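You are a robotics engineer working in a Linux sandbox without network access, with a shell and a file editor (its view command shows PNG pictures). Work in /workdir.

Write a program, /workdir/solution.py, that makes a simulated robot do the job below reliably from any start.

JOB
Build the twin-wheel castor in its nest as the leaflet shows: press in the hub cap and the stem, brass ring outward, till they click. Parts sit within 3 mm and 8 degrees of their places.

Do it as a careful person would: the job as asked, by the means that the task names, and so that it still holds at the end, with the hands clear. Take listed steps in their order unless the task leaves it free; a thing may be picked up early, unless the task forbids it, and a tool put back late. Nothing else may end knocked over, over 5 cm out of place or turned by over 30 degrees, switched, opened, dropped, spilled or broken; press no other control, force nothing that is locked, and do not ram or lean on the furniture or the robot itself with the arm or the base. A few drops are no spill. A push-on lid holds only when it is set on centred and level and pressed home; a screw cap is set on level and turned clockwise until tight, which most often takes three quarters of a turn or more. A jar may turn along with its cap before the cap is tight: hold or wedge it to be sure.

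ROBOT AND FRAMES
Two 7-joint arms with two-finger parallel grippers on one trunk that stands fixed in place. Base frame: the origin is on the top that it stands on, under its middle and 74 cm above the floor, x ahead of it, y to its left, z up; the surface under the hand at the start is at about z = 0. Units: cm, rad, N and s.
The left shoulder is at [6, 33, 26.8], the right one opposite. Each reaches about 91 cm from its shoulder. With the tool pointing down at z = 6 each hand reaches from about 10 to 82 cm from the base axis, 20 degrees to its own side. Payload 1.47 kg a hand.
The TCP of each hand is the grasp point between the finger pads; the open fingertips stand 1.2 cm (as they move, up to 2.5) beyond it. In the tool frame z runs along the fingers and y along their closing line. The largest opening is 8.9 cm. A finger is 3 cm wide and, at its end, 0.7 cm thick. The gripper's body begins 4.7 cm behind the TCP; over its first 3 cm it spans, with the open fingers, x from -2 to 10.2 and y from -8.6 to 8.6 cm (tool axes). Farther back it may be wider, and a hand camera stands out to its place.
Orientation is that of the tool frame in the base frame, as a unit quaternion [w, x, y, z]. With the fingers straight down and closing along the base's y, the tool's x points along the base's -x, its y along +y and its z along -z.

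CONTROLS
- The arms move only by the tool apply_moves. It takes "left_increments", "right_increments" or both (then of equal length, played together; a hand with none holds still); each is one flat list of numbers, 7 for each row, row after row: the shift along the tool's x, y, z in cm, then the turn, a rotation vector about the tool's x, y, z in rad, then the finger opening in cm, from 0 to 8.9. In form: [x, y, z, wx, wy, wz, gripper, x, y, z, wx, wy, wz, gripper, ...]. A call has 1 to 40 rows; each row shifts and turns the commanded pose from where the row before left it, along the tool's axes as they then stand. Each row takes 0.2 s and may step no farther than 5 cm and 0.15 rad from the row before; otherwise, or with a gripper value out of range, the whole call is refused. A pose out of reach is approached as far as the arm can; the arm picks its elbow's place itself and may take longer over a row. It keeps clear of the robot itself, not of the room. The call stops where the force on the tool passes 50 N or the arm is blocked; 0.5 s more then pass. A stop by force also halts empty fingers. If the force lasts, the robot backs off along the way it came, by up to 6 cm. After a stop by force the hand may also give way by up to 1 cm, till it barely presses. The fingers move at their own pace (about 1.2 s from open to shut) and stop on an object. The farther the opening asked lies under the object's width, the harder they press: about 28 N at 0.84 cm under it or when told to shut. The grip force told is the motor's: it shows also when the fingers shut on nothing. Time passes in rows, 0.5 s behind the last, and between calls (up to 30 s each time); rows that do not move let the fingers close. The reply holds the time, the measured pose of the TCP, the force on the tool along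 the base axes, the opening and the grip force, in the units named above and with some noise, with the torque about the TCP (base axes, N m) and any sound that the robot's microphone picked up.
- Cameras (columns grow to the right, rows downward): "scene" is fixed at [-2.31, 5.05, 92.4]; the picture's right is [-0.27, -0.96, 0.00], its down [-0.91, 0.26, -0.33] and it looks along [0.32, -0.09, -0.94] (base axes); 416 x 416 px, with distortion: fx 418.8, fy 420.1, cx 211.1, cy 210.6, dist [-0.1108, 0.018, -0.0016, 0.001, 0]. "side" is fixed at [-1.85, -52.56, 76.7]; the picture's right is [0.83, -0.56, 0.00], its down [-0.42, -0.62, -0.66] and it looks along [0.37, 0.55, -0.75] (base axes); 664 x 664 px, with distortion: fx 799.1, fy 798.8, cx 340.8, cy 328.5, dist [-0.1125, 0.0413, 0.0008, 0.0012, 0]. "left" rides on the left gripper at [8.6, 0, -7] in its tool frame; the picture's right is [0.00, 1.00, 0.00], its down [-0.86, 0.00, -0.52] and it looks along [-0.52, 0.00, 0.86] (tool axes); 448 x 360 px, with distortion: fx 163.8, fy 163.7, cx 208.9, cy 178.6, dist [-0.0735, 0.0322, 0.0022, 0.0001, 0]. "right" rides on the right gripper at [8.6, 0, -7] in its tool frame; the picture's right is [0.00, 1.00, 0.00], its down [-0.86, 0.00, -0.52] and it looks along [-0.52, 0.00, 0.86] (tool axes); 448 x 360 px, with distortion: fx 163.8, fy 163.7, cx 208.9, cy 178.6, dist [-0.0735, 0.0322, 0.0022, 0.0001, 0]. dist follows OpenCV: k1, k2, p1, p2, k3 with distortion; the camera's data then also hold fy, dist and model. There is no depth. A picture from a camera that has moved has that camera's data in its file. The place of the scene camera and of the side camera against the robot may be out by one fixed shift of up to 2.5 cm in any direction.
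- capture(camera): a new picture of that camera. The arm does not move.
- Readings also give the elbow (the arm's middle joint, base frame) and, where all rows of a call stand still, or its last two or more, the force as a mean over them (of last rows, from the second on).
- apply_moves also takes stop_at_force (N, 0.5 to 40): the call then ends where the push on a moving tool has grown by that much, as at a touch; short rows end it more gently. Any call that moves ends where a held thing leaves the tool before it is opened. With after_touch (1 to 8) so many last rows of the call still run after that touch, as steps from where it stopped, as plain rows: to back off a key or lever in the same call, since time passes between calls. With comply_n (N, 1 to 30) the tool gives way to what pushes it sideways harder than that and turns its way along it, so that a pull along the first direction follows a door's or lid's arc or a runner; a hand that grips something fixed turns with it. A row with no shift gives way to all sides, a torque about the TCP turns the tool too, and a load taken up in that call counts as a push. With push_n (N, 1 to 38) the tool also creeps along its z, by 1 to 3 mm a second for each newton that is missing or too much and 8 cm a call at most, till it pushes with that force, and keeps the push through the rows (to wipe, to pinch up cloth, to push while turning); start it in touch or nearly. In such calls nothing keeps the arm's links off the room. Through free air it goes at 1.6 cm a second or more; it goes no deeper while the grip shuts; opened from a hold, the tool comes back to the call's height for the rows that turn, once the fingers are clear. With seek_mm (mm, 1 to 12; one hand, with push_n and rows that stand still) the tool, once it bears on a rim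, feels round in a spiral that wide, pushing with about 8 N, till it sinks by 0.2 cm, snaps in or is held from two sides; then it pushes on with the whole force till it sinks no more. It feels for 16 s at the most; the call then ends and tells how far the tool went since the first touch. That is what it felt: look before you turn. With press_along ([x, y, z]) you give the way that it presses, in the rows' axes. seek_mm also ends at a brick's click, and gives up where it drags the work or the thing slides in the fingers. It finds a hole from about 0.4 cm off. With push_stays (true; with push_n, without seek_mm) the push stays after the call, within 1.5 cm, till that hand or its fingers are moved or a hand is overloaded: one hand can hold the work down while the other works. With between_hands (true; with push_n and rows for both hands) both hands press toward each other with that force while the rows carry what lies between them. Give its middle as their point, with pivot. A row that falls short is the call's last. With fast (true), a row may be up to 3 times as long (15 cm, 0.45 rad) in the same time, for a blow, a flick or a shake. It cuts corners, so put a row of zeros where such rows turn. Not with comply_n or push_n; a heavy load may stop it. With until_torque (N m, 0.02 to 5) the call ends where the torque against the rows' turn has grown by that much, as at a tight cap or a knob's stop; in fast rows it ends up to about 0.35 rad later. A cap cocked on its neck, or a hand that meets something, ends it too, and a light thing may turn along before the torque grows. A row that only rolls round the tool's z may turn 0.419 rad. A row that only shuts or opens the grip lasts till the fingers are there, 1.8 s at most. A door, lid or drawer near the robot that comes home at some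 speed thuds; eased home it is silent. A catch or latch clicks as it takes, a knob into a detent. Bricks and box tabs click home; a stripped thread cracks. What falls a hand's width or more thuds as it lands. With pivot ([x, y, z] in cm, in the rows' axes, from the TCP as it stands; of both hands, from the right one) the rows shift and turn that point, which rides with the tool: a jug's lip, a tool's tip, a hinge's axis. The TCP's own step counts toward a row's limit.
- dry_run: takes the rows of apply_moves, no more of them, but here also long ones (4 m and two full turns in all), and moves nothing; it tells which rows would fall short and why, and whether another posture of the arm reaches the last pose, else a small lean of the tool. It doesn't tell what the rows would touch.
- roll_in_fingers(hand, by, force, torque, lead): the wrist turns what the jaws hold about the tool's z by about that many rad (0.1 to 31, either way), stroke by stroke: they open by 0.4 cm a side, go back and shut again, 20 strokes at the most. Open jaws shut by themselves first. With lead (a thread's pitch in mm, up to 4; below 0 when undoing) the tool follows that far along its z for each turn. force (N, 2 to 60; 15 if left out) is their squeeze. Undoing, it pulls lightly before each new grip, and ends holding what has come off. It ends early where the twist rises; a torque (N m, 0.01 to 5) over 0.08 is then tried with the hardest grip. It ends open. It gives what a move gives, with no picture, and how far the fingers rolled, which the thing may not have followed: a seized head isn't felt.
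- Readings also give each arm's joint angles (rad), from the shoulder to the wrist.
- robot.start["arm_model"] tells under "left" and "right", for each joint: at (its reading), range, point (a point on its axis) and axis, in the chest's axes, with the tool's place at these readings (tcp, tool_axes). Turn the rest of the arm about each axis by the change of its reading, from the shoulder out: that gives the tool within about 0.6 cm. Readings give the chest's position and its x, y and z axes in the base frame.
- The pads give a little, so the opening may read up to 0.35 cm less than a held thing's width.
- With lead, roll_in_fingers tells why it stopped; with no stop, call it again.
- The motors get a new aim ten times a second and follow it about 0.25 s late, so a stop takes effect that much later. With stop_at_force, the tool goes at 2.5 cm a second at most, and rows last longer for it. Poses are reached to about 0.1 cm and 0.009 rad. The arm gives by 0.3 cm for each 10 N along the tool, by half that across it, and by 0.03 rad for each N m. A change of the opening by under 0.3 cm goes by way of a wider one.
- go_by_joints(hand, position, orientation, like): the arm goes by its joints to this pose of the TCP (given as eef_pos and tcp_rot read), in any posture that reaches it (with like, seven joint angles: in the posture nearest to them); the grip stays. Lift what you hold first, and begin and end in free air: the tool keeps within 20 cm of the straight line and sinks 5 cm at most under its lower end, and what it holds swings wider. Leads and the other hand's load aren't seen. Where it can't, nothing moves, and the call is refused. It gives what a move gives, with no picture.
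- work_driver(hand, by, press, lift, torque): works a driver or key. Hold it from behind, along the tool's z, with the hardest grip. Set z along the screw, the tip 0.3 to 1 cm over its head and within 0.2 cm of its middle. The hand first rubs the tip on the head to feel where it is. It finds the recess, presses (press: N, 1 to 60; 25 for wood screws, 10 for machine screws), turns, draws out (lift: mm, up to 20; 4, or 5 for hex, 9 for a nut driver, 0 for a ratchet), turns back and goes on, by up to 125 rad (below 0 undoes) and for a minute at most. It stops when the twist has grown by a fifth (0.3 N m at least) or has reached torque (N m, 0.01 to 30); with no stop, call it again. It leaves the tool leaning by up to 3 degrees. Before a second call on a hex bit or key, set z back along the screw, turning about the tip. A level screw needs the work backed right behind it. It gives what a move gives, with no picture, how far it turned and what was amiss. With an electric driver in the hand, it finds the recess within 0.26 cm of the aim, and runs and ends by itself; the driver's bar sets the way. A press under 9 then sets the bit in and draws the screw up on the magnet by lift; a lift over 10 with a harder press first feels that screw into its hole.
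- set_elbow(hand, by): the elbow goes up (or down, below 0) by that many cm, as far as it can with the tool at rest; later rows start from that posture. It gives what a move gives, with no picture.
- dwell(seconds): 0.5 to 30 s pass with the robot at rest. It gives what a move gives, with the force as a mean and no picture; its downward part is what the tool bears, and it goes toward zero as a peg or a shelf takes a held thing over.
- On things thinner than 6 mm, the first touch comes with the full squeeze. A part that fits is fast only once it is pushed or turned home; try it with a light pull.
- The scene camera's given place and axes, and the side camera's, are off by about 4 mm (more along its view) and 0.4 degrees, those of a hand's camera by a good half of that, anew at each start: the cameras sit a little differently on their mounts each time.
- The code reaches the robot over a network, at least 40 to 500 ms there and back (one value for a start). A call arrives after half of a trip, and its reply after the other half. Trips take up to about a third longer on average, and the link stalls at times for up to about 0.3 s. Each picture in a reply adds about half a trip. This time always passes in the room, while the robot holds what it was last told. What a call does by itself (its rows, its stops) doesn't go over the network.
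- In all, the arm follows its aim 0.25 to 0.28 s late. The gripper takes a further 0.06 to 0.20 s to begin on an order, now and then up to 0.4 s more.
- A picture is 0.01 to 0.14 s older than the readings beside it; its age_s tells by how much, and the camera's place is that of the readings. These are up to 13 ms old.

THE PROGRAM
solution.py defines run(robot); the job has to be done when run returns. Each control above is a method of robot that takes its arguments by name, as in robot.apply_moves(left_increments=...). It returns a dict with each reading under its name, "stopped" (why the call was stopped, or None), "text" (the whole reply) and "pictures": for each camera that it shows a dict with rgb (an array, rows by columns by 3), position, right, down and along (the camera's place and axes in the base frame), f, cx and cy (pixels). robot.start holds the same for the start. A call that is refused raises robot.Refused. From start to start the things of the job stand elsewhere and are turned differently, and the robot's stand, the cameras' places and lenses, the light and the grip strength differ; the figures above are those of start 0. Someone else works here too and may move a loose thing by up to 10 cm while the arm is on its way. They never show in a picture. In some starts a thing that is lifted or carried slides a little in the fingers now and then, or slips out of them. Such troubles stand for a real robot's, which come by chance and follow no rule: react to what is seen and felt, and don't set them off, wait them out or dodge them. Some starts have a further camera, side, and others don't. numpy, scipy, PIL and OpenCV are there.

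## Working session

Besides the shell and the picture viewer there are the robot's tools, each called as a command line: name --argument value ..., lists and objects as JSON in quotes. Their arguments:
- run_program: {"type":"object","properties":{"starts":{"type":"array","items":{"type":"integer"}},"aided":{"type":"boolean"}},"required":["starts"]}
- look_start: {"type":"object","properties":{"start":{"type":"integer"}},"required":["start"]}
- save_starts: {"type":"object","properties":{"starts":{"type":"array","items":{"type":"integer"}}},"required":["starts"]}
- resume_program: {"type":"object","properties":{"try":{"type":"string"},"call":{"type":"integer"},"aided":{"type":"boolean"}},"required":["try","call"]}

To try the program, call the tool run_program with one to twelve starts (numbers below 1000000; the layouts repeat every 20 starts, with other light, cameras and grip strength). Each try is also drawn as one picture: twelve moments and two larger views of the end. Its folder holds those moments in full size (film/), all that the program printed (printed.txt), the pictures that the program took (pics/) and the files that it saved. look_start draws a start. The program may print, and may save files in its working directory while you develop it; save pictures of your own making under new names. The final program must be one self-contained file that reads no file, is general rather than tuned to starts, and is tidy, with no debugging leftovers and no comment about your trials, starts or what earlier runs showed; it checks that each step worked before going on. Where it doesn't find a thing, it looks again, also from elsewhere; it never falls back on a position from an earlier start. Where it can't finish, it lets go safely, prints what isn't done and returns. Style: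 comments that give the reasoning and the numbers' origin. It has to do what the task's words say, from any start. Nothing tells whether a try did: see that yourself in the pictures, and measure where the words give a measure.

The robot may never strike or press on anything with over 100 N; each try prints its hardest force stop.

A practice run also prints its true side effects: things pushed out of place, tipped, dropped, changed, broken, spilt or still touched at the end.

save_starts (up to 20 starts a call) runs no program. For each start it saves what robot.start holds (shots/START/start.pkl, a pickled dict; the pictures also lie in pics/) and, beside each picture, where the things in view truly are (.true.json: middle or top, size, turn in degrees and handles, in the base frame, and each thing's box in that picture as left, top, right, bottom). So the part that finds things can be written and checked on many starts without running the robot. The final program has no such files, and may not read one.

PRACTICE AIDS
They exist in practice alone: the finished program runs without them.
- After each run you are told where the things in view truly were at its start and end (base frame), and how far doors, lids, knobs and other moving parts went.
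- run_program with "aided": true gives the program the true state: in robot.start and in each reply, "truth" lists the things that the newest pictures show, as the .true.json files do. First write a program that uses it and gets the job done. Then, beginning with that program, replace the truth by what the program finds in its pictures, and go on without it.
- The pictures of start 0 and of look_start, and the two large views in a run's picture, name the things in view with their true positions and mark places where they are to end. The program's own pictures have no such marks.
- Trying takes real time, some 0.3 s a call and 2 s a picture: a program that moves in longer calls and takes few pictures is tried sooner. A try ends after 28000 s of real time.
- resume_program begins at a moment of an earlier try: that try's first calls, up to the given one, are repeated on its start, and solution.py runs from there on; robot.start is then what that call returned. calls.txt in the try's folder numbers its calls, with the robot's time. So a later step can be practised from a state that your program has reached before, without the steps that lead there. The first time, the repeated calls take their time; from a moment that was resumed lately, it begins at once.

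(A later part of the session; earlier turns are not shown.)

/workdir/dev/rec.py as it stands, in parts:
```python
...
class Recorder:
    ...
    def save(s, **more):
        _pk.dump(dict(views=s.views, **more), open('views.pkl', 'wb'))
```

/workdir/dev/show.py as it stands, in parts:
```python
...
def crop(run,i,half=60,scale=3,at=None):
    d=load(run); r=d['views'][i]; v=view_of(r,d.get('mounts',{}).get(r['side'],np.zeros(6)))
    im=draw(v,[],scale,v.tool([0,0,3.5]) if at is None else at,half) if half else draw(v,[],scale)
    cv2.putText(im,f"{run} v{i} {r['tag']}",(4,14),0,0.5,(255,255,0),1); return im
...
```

run_program --starts '[417,418,71937,80558,123460,555121,90326,31448,777003,246814,13579,864205]' --aided false

```text
start 417: the program ran to its end; ended at 367 s after 251 calls; force stops 0; side effects: none; picture: runs/058_start417/film.png
truly, at the start (base frame, cm): axle pin middle [24.6, -6.6, 3.0], turned -124.0 degrees; tyred wheel middle [40.2, -20.7, 0.8], turned 163.0 degrees; tyred wheel middle [41.1, -6.5, 0.8], turned -112.0 degrees; castor fork middle [32.9, 10.0, 0.9], turned 136.0 degrees; hub cap middle [15.5, 0.1, 0.6], turned -43.0 degrees; castor stem middle [24.5, -16.5, 0.7], turned 3.0 degrees; leaflet middle [58.7, -9.3, 13.3], turned -95.0 degrees
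truly, at the end (base frame, cm): axle pin middle [32.9, -7.9, 3.7], turned -98.0 degrees; tyred wheel middle [32.9, -7.9, 2.0], turned -168.0 degrees; tyred wheel middle [32.9, -8.0, 5.3], turned -21.0 degrees; castor fork middle [33.4, -9.1, 3.6], turned 102.0 degrees; hub cap middle [32.9, -7.9, 6.7], turned 14.0 degrees; castor stem middle [34.7, -12.6, 3.6], turned 1.0 degrees; armrest sleeve middle [46.4, 82.5, 8.1], turned -87.0 degrees; swivel disc middle [34.9, 82.8, 0.4], turned -87.0 degrees
The castor is built.

start 418: the program ran to its end; ended at 374 s after 282 calls; force stops 0; side effects: none; picture: runs/058_start418/film.png
truly, at the start (base frame, cm): axle pin middle [21.6, 20.0, 3.0], turned 124.0 degrees; tyred wheel middle [33.7, 3.4, 0.8], turned 69.0 degrees; tyred wheel middle [27.8, -19.6, 0.8], turned -172.0 degrees; castor fork middle [31.3, 15.1, 0.9], turned 135.0 degrees; hub cap middle [16.5, -12.9, 0.6], turned 91.0 degrees; castor stem middle [33.8, -21.8, 0.7], turned -24.0 degrees; leaflet middle [58.4, -9.1, 13.3], turned -104.0 degrees
truly, at the end (base frame, cm): axle pin middle [33.0, -7.9, 3.7], turned 78.0 degrees; tyred wheel middle [33.0, -7.9, 2.0], turned 38.0 degrees; tyred wheel middle [32.9, -7.9, 5.3], turned 169.0 degrees; castor fork middle [33.4, -9.1, 3.6], turned 98.0 degrees; hub cap middle [33.0, -7.9, 6.7], turned 120.0 degrees; castor stem middle [34.7, -12.6, 3.6], turned 0.0 degrees
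The castor is built.

start 71937: the program ran to its end; ended at 474 s after 287 calls; force stops 0; side effects: none; picture: runs/058_start71937/film.png
truly, at the start (base frame, cm): axle pin middle [24.6, -6.6, 3.0], turned -124.0 degrees; tyred wheel middle [40.2, -20.7, 0.8], turned 163.0 degrees; tyred wheel middle [41.1, -6.5, 0.8], turned -112.0 degrees; castor fork middle [32.9, 10.0, 0.9], turned 136.0 degrees; hub cap middle [15.5, 0.1, 0.6], turned -43.0 degrees; castor stem middle [24.5, -16.5, 0.7], turned 3.0 degrees; leaflet middle [58.7, -9.3, 13.3], turned -95.0 degrees
truly, at the end (base frame, cm): axle pin middle [32.9, -7.9, 3.7], turned -99.0 degrees; tyred wheel middle [32.9, -7.9, 5.3], turned -169.0 degrees; tyred wheel middle [32.9, -8.0, 2.0], turned -25.0 degrees; castor fork middle [33.4, -9.1, 3.6], turned 98.0 degrees; hub cap middle [32.9, -7.9, 6.7], turned 12.0 degrees; castor stem middle [34.7, -12.6, 3.6], turned 1.0 degrees
Step 6: the fingers shut at 0.0 cm, not on the stem.
The castor is built.

start 80558: the program ran to its end; ended at 880 s after 455 calls; force stops 0; side effects: none; picture: runs/058_start80558/film.png
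truly, at the start (base frame, cm): axle pin middle [21.6, 20.0, 3.0], turned 124.0 degrees; tyred wheel middle [33.7, 3.4, 0.8], turned 69.0 degrees; tyred wheel middle [27.8, -19.6, 0.8], turned -172.0 degrees; castor fork middle [31.3, 15.1, 0.9], turned 135.0 degrees; hub cap middle [16.5, -12.9, 0.6], turned 91.0 degrees; castor stem middle [33.8, -21.8, 0.7], turned -24.0 degrees; leaflet middle [58.4, -9.1, 13.3], turned -104.0 degrees
truly, at the end (base frame, cm): axle pin middle [32.9, -7.9, 3.7], turned 42.0 degrees; tyred wheel middle [32.9, -8.0, 2.0], turned 21.0 degrees; tyred wheel middle [32.9, -8.0, 5.3], turned -114.0 degrees; castor fork middle [33.4, -9.1, 3.6], turned 95.0 degrees; hub cap middle [32.9, -8.0, 6.7], turned 134.0 degrees; castor stem middle [34.7, -12.6, 3.6], turned 1.0 degrees
Step 1: the axle pin slipped out of the fingers.
Step 1: there is no room to take the fallen axle pin.
Step 2: the fingers met something beside the wheel.
The castor is built.

start 123460: the program ran to its end; ended at 404 s after 264 calls; force stops 0; side effects: none; picture: runs/058_start123460/film.png
truly, at the start (base frame, cm): axle pin middle [21.0, 5.0, 3.0], turned -33.0 degrees; tyred wheel middle [34.5, 5.7, 0.8], turned 59.0 degrees; tyred wheel middle [35.1, -17.9, 0.8], turned 167.0 degrees; castor fork middle [32.5, 16.7, 0.9], turned 112.0 degrees; hub cap middle [30.0, -29.6, 0.6], turned 143.0 degrees; castor stem middle [28.6, -24.0, 0.7], turned 3.0 degrees; leaflet middle [60.0, 1.9, 13.3], turned -85.0 degrees
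truly, at the end (base frame, cm): axle pin middle [32.9, -2.9, 3.7], turned -62.0 degrees; tyred wheel middle [32.9, -2.9, 2.0], turned 59.0 degrees; tyred wheel middle [32.9, -3.0, 5.3], turned -134.0 degrees; castor fork middle [33.4, -4.1, 3.6], turned 99.0 degrees; hub cap middle [32.9, -2.9, 6.7], turned -81.0 degrees; castor stem middle [34.7, -7.6, 3.6], turned 1.0 degrees
The castor is built.

start 555121: the program ran to its end; ended at 363 s after 260 calls; force stops 0; side effects: none; picture: runs/058_start555121/film.png
truly, at the start (base frame, cm): axle pin middle [18.2, 15.8, 3.0], turned 61.0 degrees; tyred wheel middle [42.4, 27.2, 0.8], turned 153.0 degrees; tyred wheel middle [24.2, -8.8, 0.8], turned -25.0 degrees; castor fork middle [33.0, 38.6, 0.9], turned 87.0 degrees; hub cap middle [31.5, 20.7, 0.6], turned -150.0 degrees; castor stem middle [33.9, -6.4, 0.7], turned -12.0 degrees; leaflet middle [58.7, 13.0, 13.3], turned -92.0 degrees
truly, at the end (base frame, cm): axle pin middle [33.0, 12.1, 3.7], turned 46.0 degrees; tyred wheel middle [32.9, 12.0, 5.3], turned 109.0 degrees; tyred wheel middle [33.0, 12.1, 2.0], turned -10.0 degrees; castor fork middle [33.4, 10.9, 3.6], turned 96.0 degrees; hub cap middle [33.0, 12.1, 6.7], turned -150.0 degrees; castor stem middle [34.7, 7.4, 3.6], turned 0.0 degrees
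The castor is built.

start 90326: the program ran to its end; ended at 461 s after 251 calls; force stops 0; side effects: none; picture: runs/058_start90326/film.png
truly, at the start (base frame, cm): axle pin middle [19.3, 11.6, 3.0], turned -122.0 degrees; tyred wheel middle [25.8, 15.5, 0.8], turned -2.0 degrees; tyred wheel middle [23.3, -4.6, 0.8], turned -89.0 degrees; castor fork middle [24.6, 30.6, 0.9], turned 110.0 degrees; hub cap middle [36.5, 3.8, 0.6], turned -60.0 degrees; castor stem middle [35.5, -4.5, 0.7], turned 24.0 degrees; leaflet middle [58.0, 7.6, 13.3], turned -78.0 degrees
truly, at the end (base frame, cm): axle pin middle [33.0, 12.1, 3.7], turned -139.0 degrees; tyred wheel middle [33.0, 12.0, 2.0], turned -93.0 degrees; tyred wheel middle [33.0, 12.0, 5.3], turned -57.0 degrees; castor fork middle [33.5, 10.9, 3.6], turned 98.0 degrees; hub cap middle [33.0, 12.1, 6.7], turned -61.0 degrees; castor stem middle [34.8, 7.4, 3.6], turned 1.0 degrees
The castor is built.

start 31448: the program ran to its end; ended at 500 s after 281 calls; force stops 0; side effects: none; picture: runs/058_start31448/film.png
truly, at the start (base frame, cm): axle pin middle [36.2, 10.8, 3.0], turned -118.0 degrees; tyred wheel middle [26.1, -7.6, 0.8], turned 25.0 degrees; tyred wheel middle [26.7, -17.8, 0.8], turned -83.0 degrees; castor fork middle [36.6, 21.6, 0.9], turned 135.0 degrees; hub cap middle [18.8, 0.0, 0.6], turned 49.0 degrees; castor stem middle [33.9, -9.9, 0.7], turned -2.0 degrees; leaflet middle [56.8, -4.5, 13.3], turned -88.0 degrees
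truly, at the end (base frame, cm): axle pin middle [33.0, 2.1, 3.7], turned -166.0 degrees; tyred wheel middle [32.9, 2.1, 2.0], turned 69.0 degrees; tyred wheel middle [33.0, 2.1, 5.3], turned -25.0 degrees; castor fork middle [33.4, 0.9, 3.6], turned 100.0 degrees; hub cap middle [33.0, 2.1, 6.7], turned 17.0 degrees; castor stem middle [34.7, -2.6, 3.6], turned 0.0 degrees
The castor is built.

start 777003: the program ran to its end; ended at 535 s after 316 calls; force stops 0; side effects: none; picture: runs/058_start777003/film.png
truly, at the start (base frame, cm): axle pin middle [20.7, 18.6, 3.0], turned 61.0 degrees; tyred wheel middle [41.0, 4.7, 0.8], turned 147.0 degrees; tyred wheel middle [21.5, 6.8, 0.8], turned -139.0 degrees; castor fork middle [38.7, 22.2, 0.9], turned 74.0 degrees; hub cap middle [38.9, -16.0, 0.6], turned 51.0 degrees; castor stem middle [37.4, -6.3, 0.7], turned -43.0 degrees; leaflet middle [56.3, 11.9, 13.3], turned -91.0 degrees
truly, at the end (base frame, cm): axle pin middle [33.0, 2.1, 3.7], turned 31.0 degrees; tyred wheel middle [33.0, 2.1, 5.3], turned 55.0 degrees; tyred wheel middle [33.0, 2.1, 2.0], turned -139.0 degrees; castor fork middle [33.5, 0.9, 3.6], turned 96.0 degrees; hub cap middle [33.0, 2.1, 6.7], turned 112.0 degrees; castor stem middle [34.7, -2.6, 3.6], turned -1.0 degrees
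Step 6: the stem slipped out of the fingers.
The castor is built.

start 246814: the program ran to its end; ended at 597 s after 329 calls; force stops 0; side effects: none; picture: runs/058_start246814/film.png
truly, at the start (base frame, cm): axle pin middle [13.7, 16.1, 3.0], turned 168.0 degrees; tyred wheel middle [27.2, 15.7, 0.8], turned 176.0 degrees; tyred wheel middle [26.6, -2.8, 0.8], turned -102.0 degrees; castor fork middle [35.8, 30.5, 0.9], turned 133.0 degrees; hub cap middle [25.8, 7.2, 0.6], turned 1.0 degrees; castor stem middle [40.2, 2.9, 0.7], turned -25.0 degrees; leaflet middle [54.3, 12.7, 13.3], turned -87.0 degrees
truly, at the end (base frame, cm): axle pin middle [33.0, 7.1, 3.7], turned -168.0 degrees; tyred wheel middle [33.0, 7.1, 2.0], turned 144.0 degrees; tyred wheel middle [33.0, 7.1, 5.3], turned -56.0 degrees; castor fork middle [33.5, 5.9, 3.6], turned 98.0 degrees; hub cap middle [33.0, 7.1, 6.7], turned -93.0 degrees; castor stem middle [34.8, 2.4, 3.6], turned 1.0 degrees
Step 6: room had to be made to take the stem.
The castor is built.

start 13579: the program ran to its end; ended at 487 s after 345 calls; force stops 0; side effects: none; picture: runs/058_start13579/film.png
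truly, at the start (base frame, cm): axle pin middle [16.9, 29.6, 3.0], turned 43.0 degrees; tyred wheel middle [20.5, 6.7, 0.8], turned 31.0 degrees; tyred wheel middle [11.3, 0.2, 0.8], turned -128.0 degrees; castor fork middle [28.6, 21.9, 0.9], turned 158.0 degrees; hub cap middle [13.1, 17.9, 0.6], turned -132.0 degrees; castor stem middle [27.9, -3.2, 0.7], turned -14.0 degrees; leaflet middle [47.2, 2.5, 13.3], turned -95.0 degrees
truly, at the end (base frame, cm): axle pin middle [28.0, 7.1, 3.7], turned -13.0 degrees; tyred wheel middle [28.0, 7.1, 5.3], turned -57.0 degrees; tyred wheel middle [28.0, 7.1, 2.0], turned 146.0 degrees; castor fork middle [28.5, 5.9, 3.6], turned 92.0 degrees; hub cap middle [28.0, 7.1, 6.7], turned -175.0 degrees; castor stem middle [29.8, 2.4, 3.6], turned 1.0 degrees
The castor is built.

start 864205: the program ran to its end; ended at 447 s after 282 calls; force stops 0; side effects: none; picture: runs/058_start864205/film.png
truly, at the start (base frame, cm): axle pin middle [41.7, 11.9, 3.0], turned -123.0 degrees; tyred wheel middle [20.4, 18.6, 0.8], turned -86.0 degrees; tyred wheel middle [32.6, -33.6, 0.8], turned -11.0 degrees; castor fork middle [34.5, 21.0, 0.9], turned 95.0 degrees; hub cap middle [42.4, -12.9, 0.6], turned 178.0 degrees; castor stem middle [23.3, -18.0, 0.7], turned -20.0 degrees; leaflet middle [55.6, 8.0, 13.3], turned -90.0 degrees
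truly, at the end (base frame, cm): axle pin middle [33.0, -2.9, 3.7], turned -170.0 degrees; tyred wheel middle [33.0, -3.0, 5.3], turned -130.0 degrees; tyred wheel middle [33.0, -3.0, 2.0], turned 64.0 degrees; castor fork middle [33.4, -4.1, 3.6], turned 99.0 degrees; hub cap middle [33.0, -2.9, 6.7], turned 99.0 degrees; castor stem middle [34.7, -7.6, 3.6], turned 0.0 degrees
Step 2: the fingers shut at 0.0 cm, not on the wheel.
The castor is built.
```

```bash
cd /workdir; md5sum solution.py runs/056_start307/solution.py runs/058_start864205/solution.py
echo "built: $(grep -l 'The castor is built' runs/05[678]_*/printed.txt | wc -l) of $(ls -d runs/05[678]_* | wc -l)"
for p in 'slipped out' 'has slid' 'fingers shut at' 'met something' 'room had to be made' 'no room' "didn't click" "can't"; do echo "$p: $(cat runs/05[678]_*/printed.txt | grep -c "$p") times in $(grep -l "$p" runs/05[678]_*/printed.txt | wc -l) tries"; done
echo "--- leftovers:"; grep -nE '#DEV|note\(|tag\(|truth|open\(|pickle|\.save|imread|TODO|start [0-9]' solution.py
python3 - <<'P'
import glob
from PIL import Image
o=Image.new('RGB',(1280,800))
for i,r in enumerate(('058_start80558','058_start777003','058_start13579','058_start864205')):
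    o.paste(Image.open(f'runs/{r}/film.png').convert('RGB').crop((0,600,640,1000)),(640*(i%2),400*(i//2)))
o.save('v/ends058.png')
P
```

```text
5adcc97b7ce2fce27758321a54b1e9fc  solution.py
5adcc97b7ce2fce27758321a54b1e9fc  runs/056_start307/solution.py
5adcc97b7ce2fce27758321a54b1e9fc  runs/058_start864205/solution.py
built: 36 of 36
slipped out: 9 times in 6 tries
has slid: 3 times in 3 tries
fingers shut at: 6 times in 6 tries
met something: 3 times in 3 tries
room had to be made: 14 times in 12 tries
no room: 1 times in 1 tries
didn't click: 0 times in 0 tries
can't: 0 times in 0 tries
--- leftovers:
```

View /workdir/v/ends058.png

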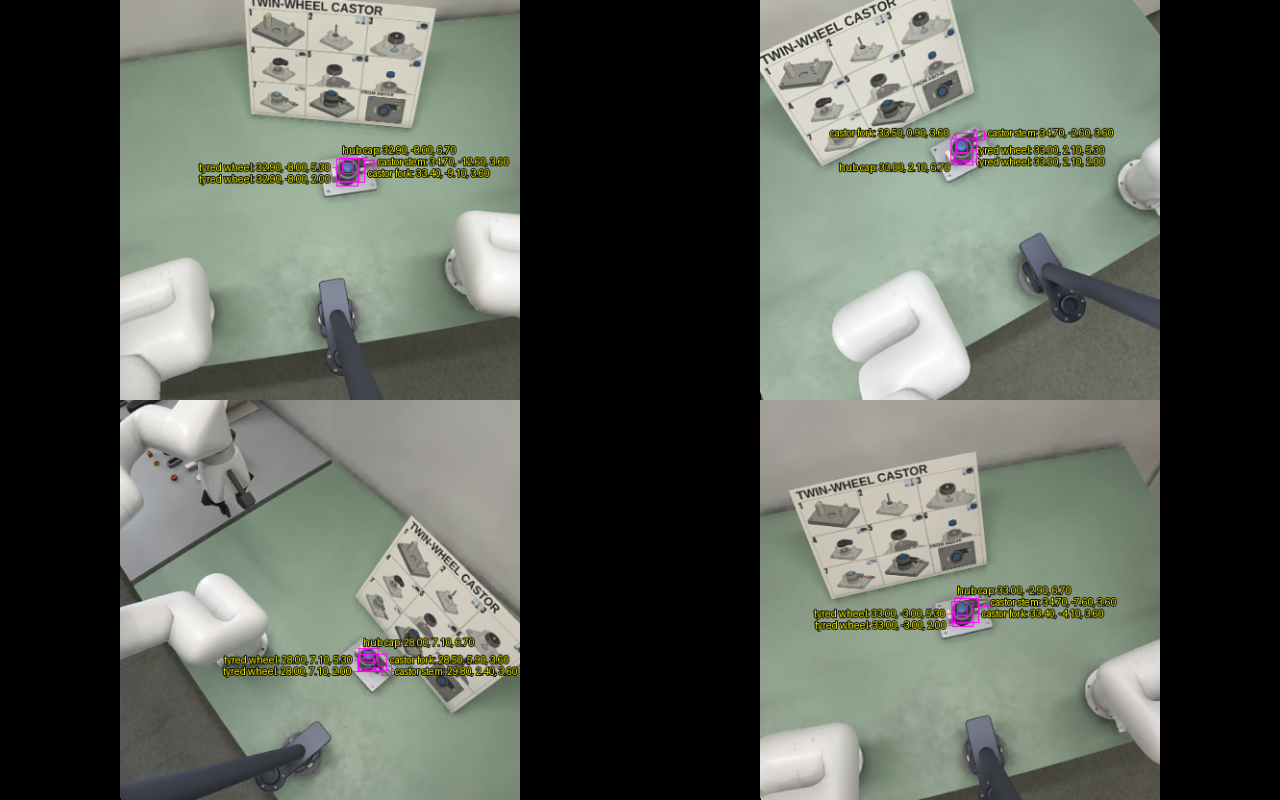

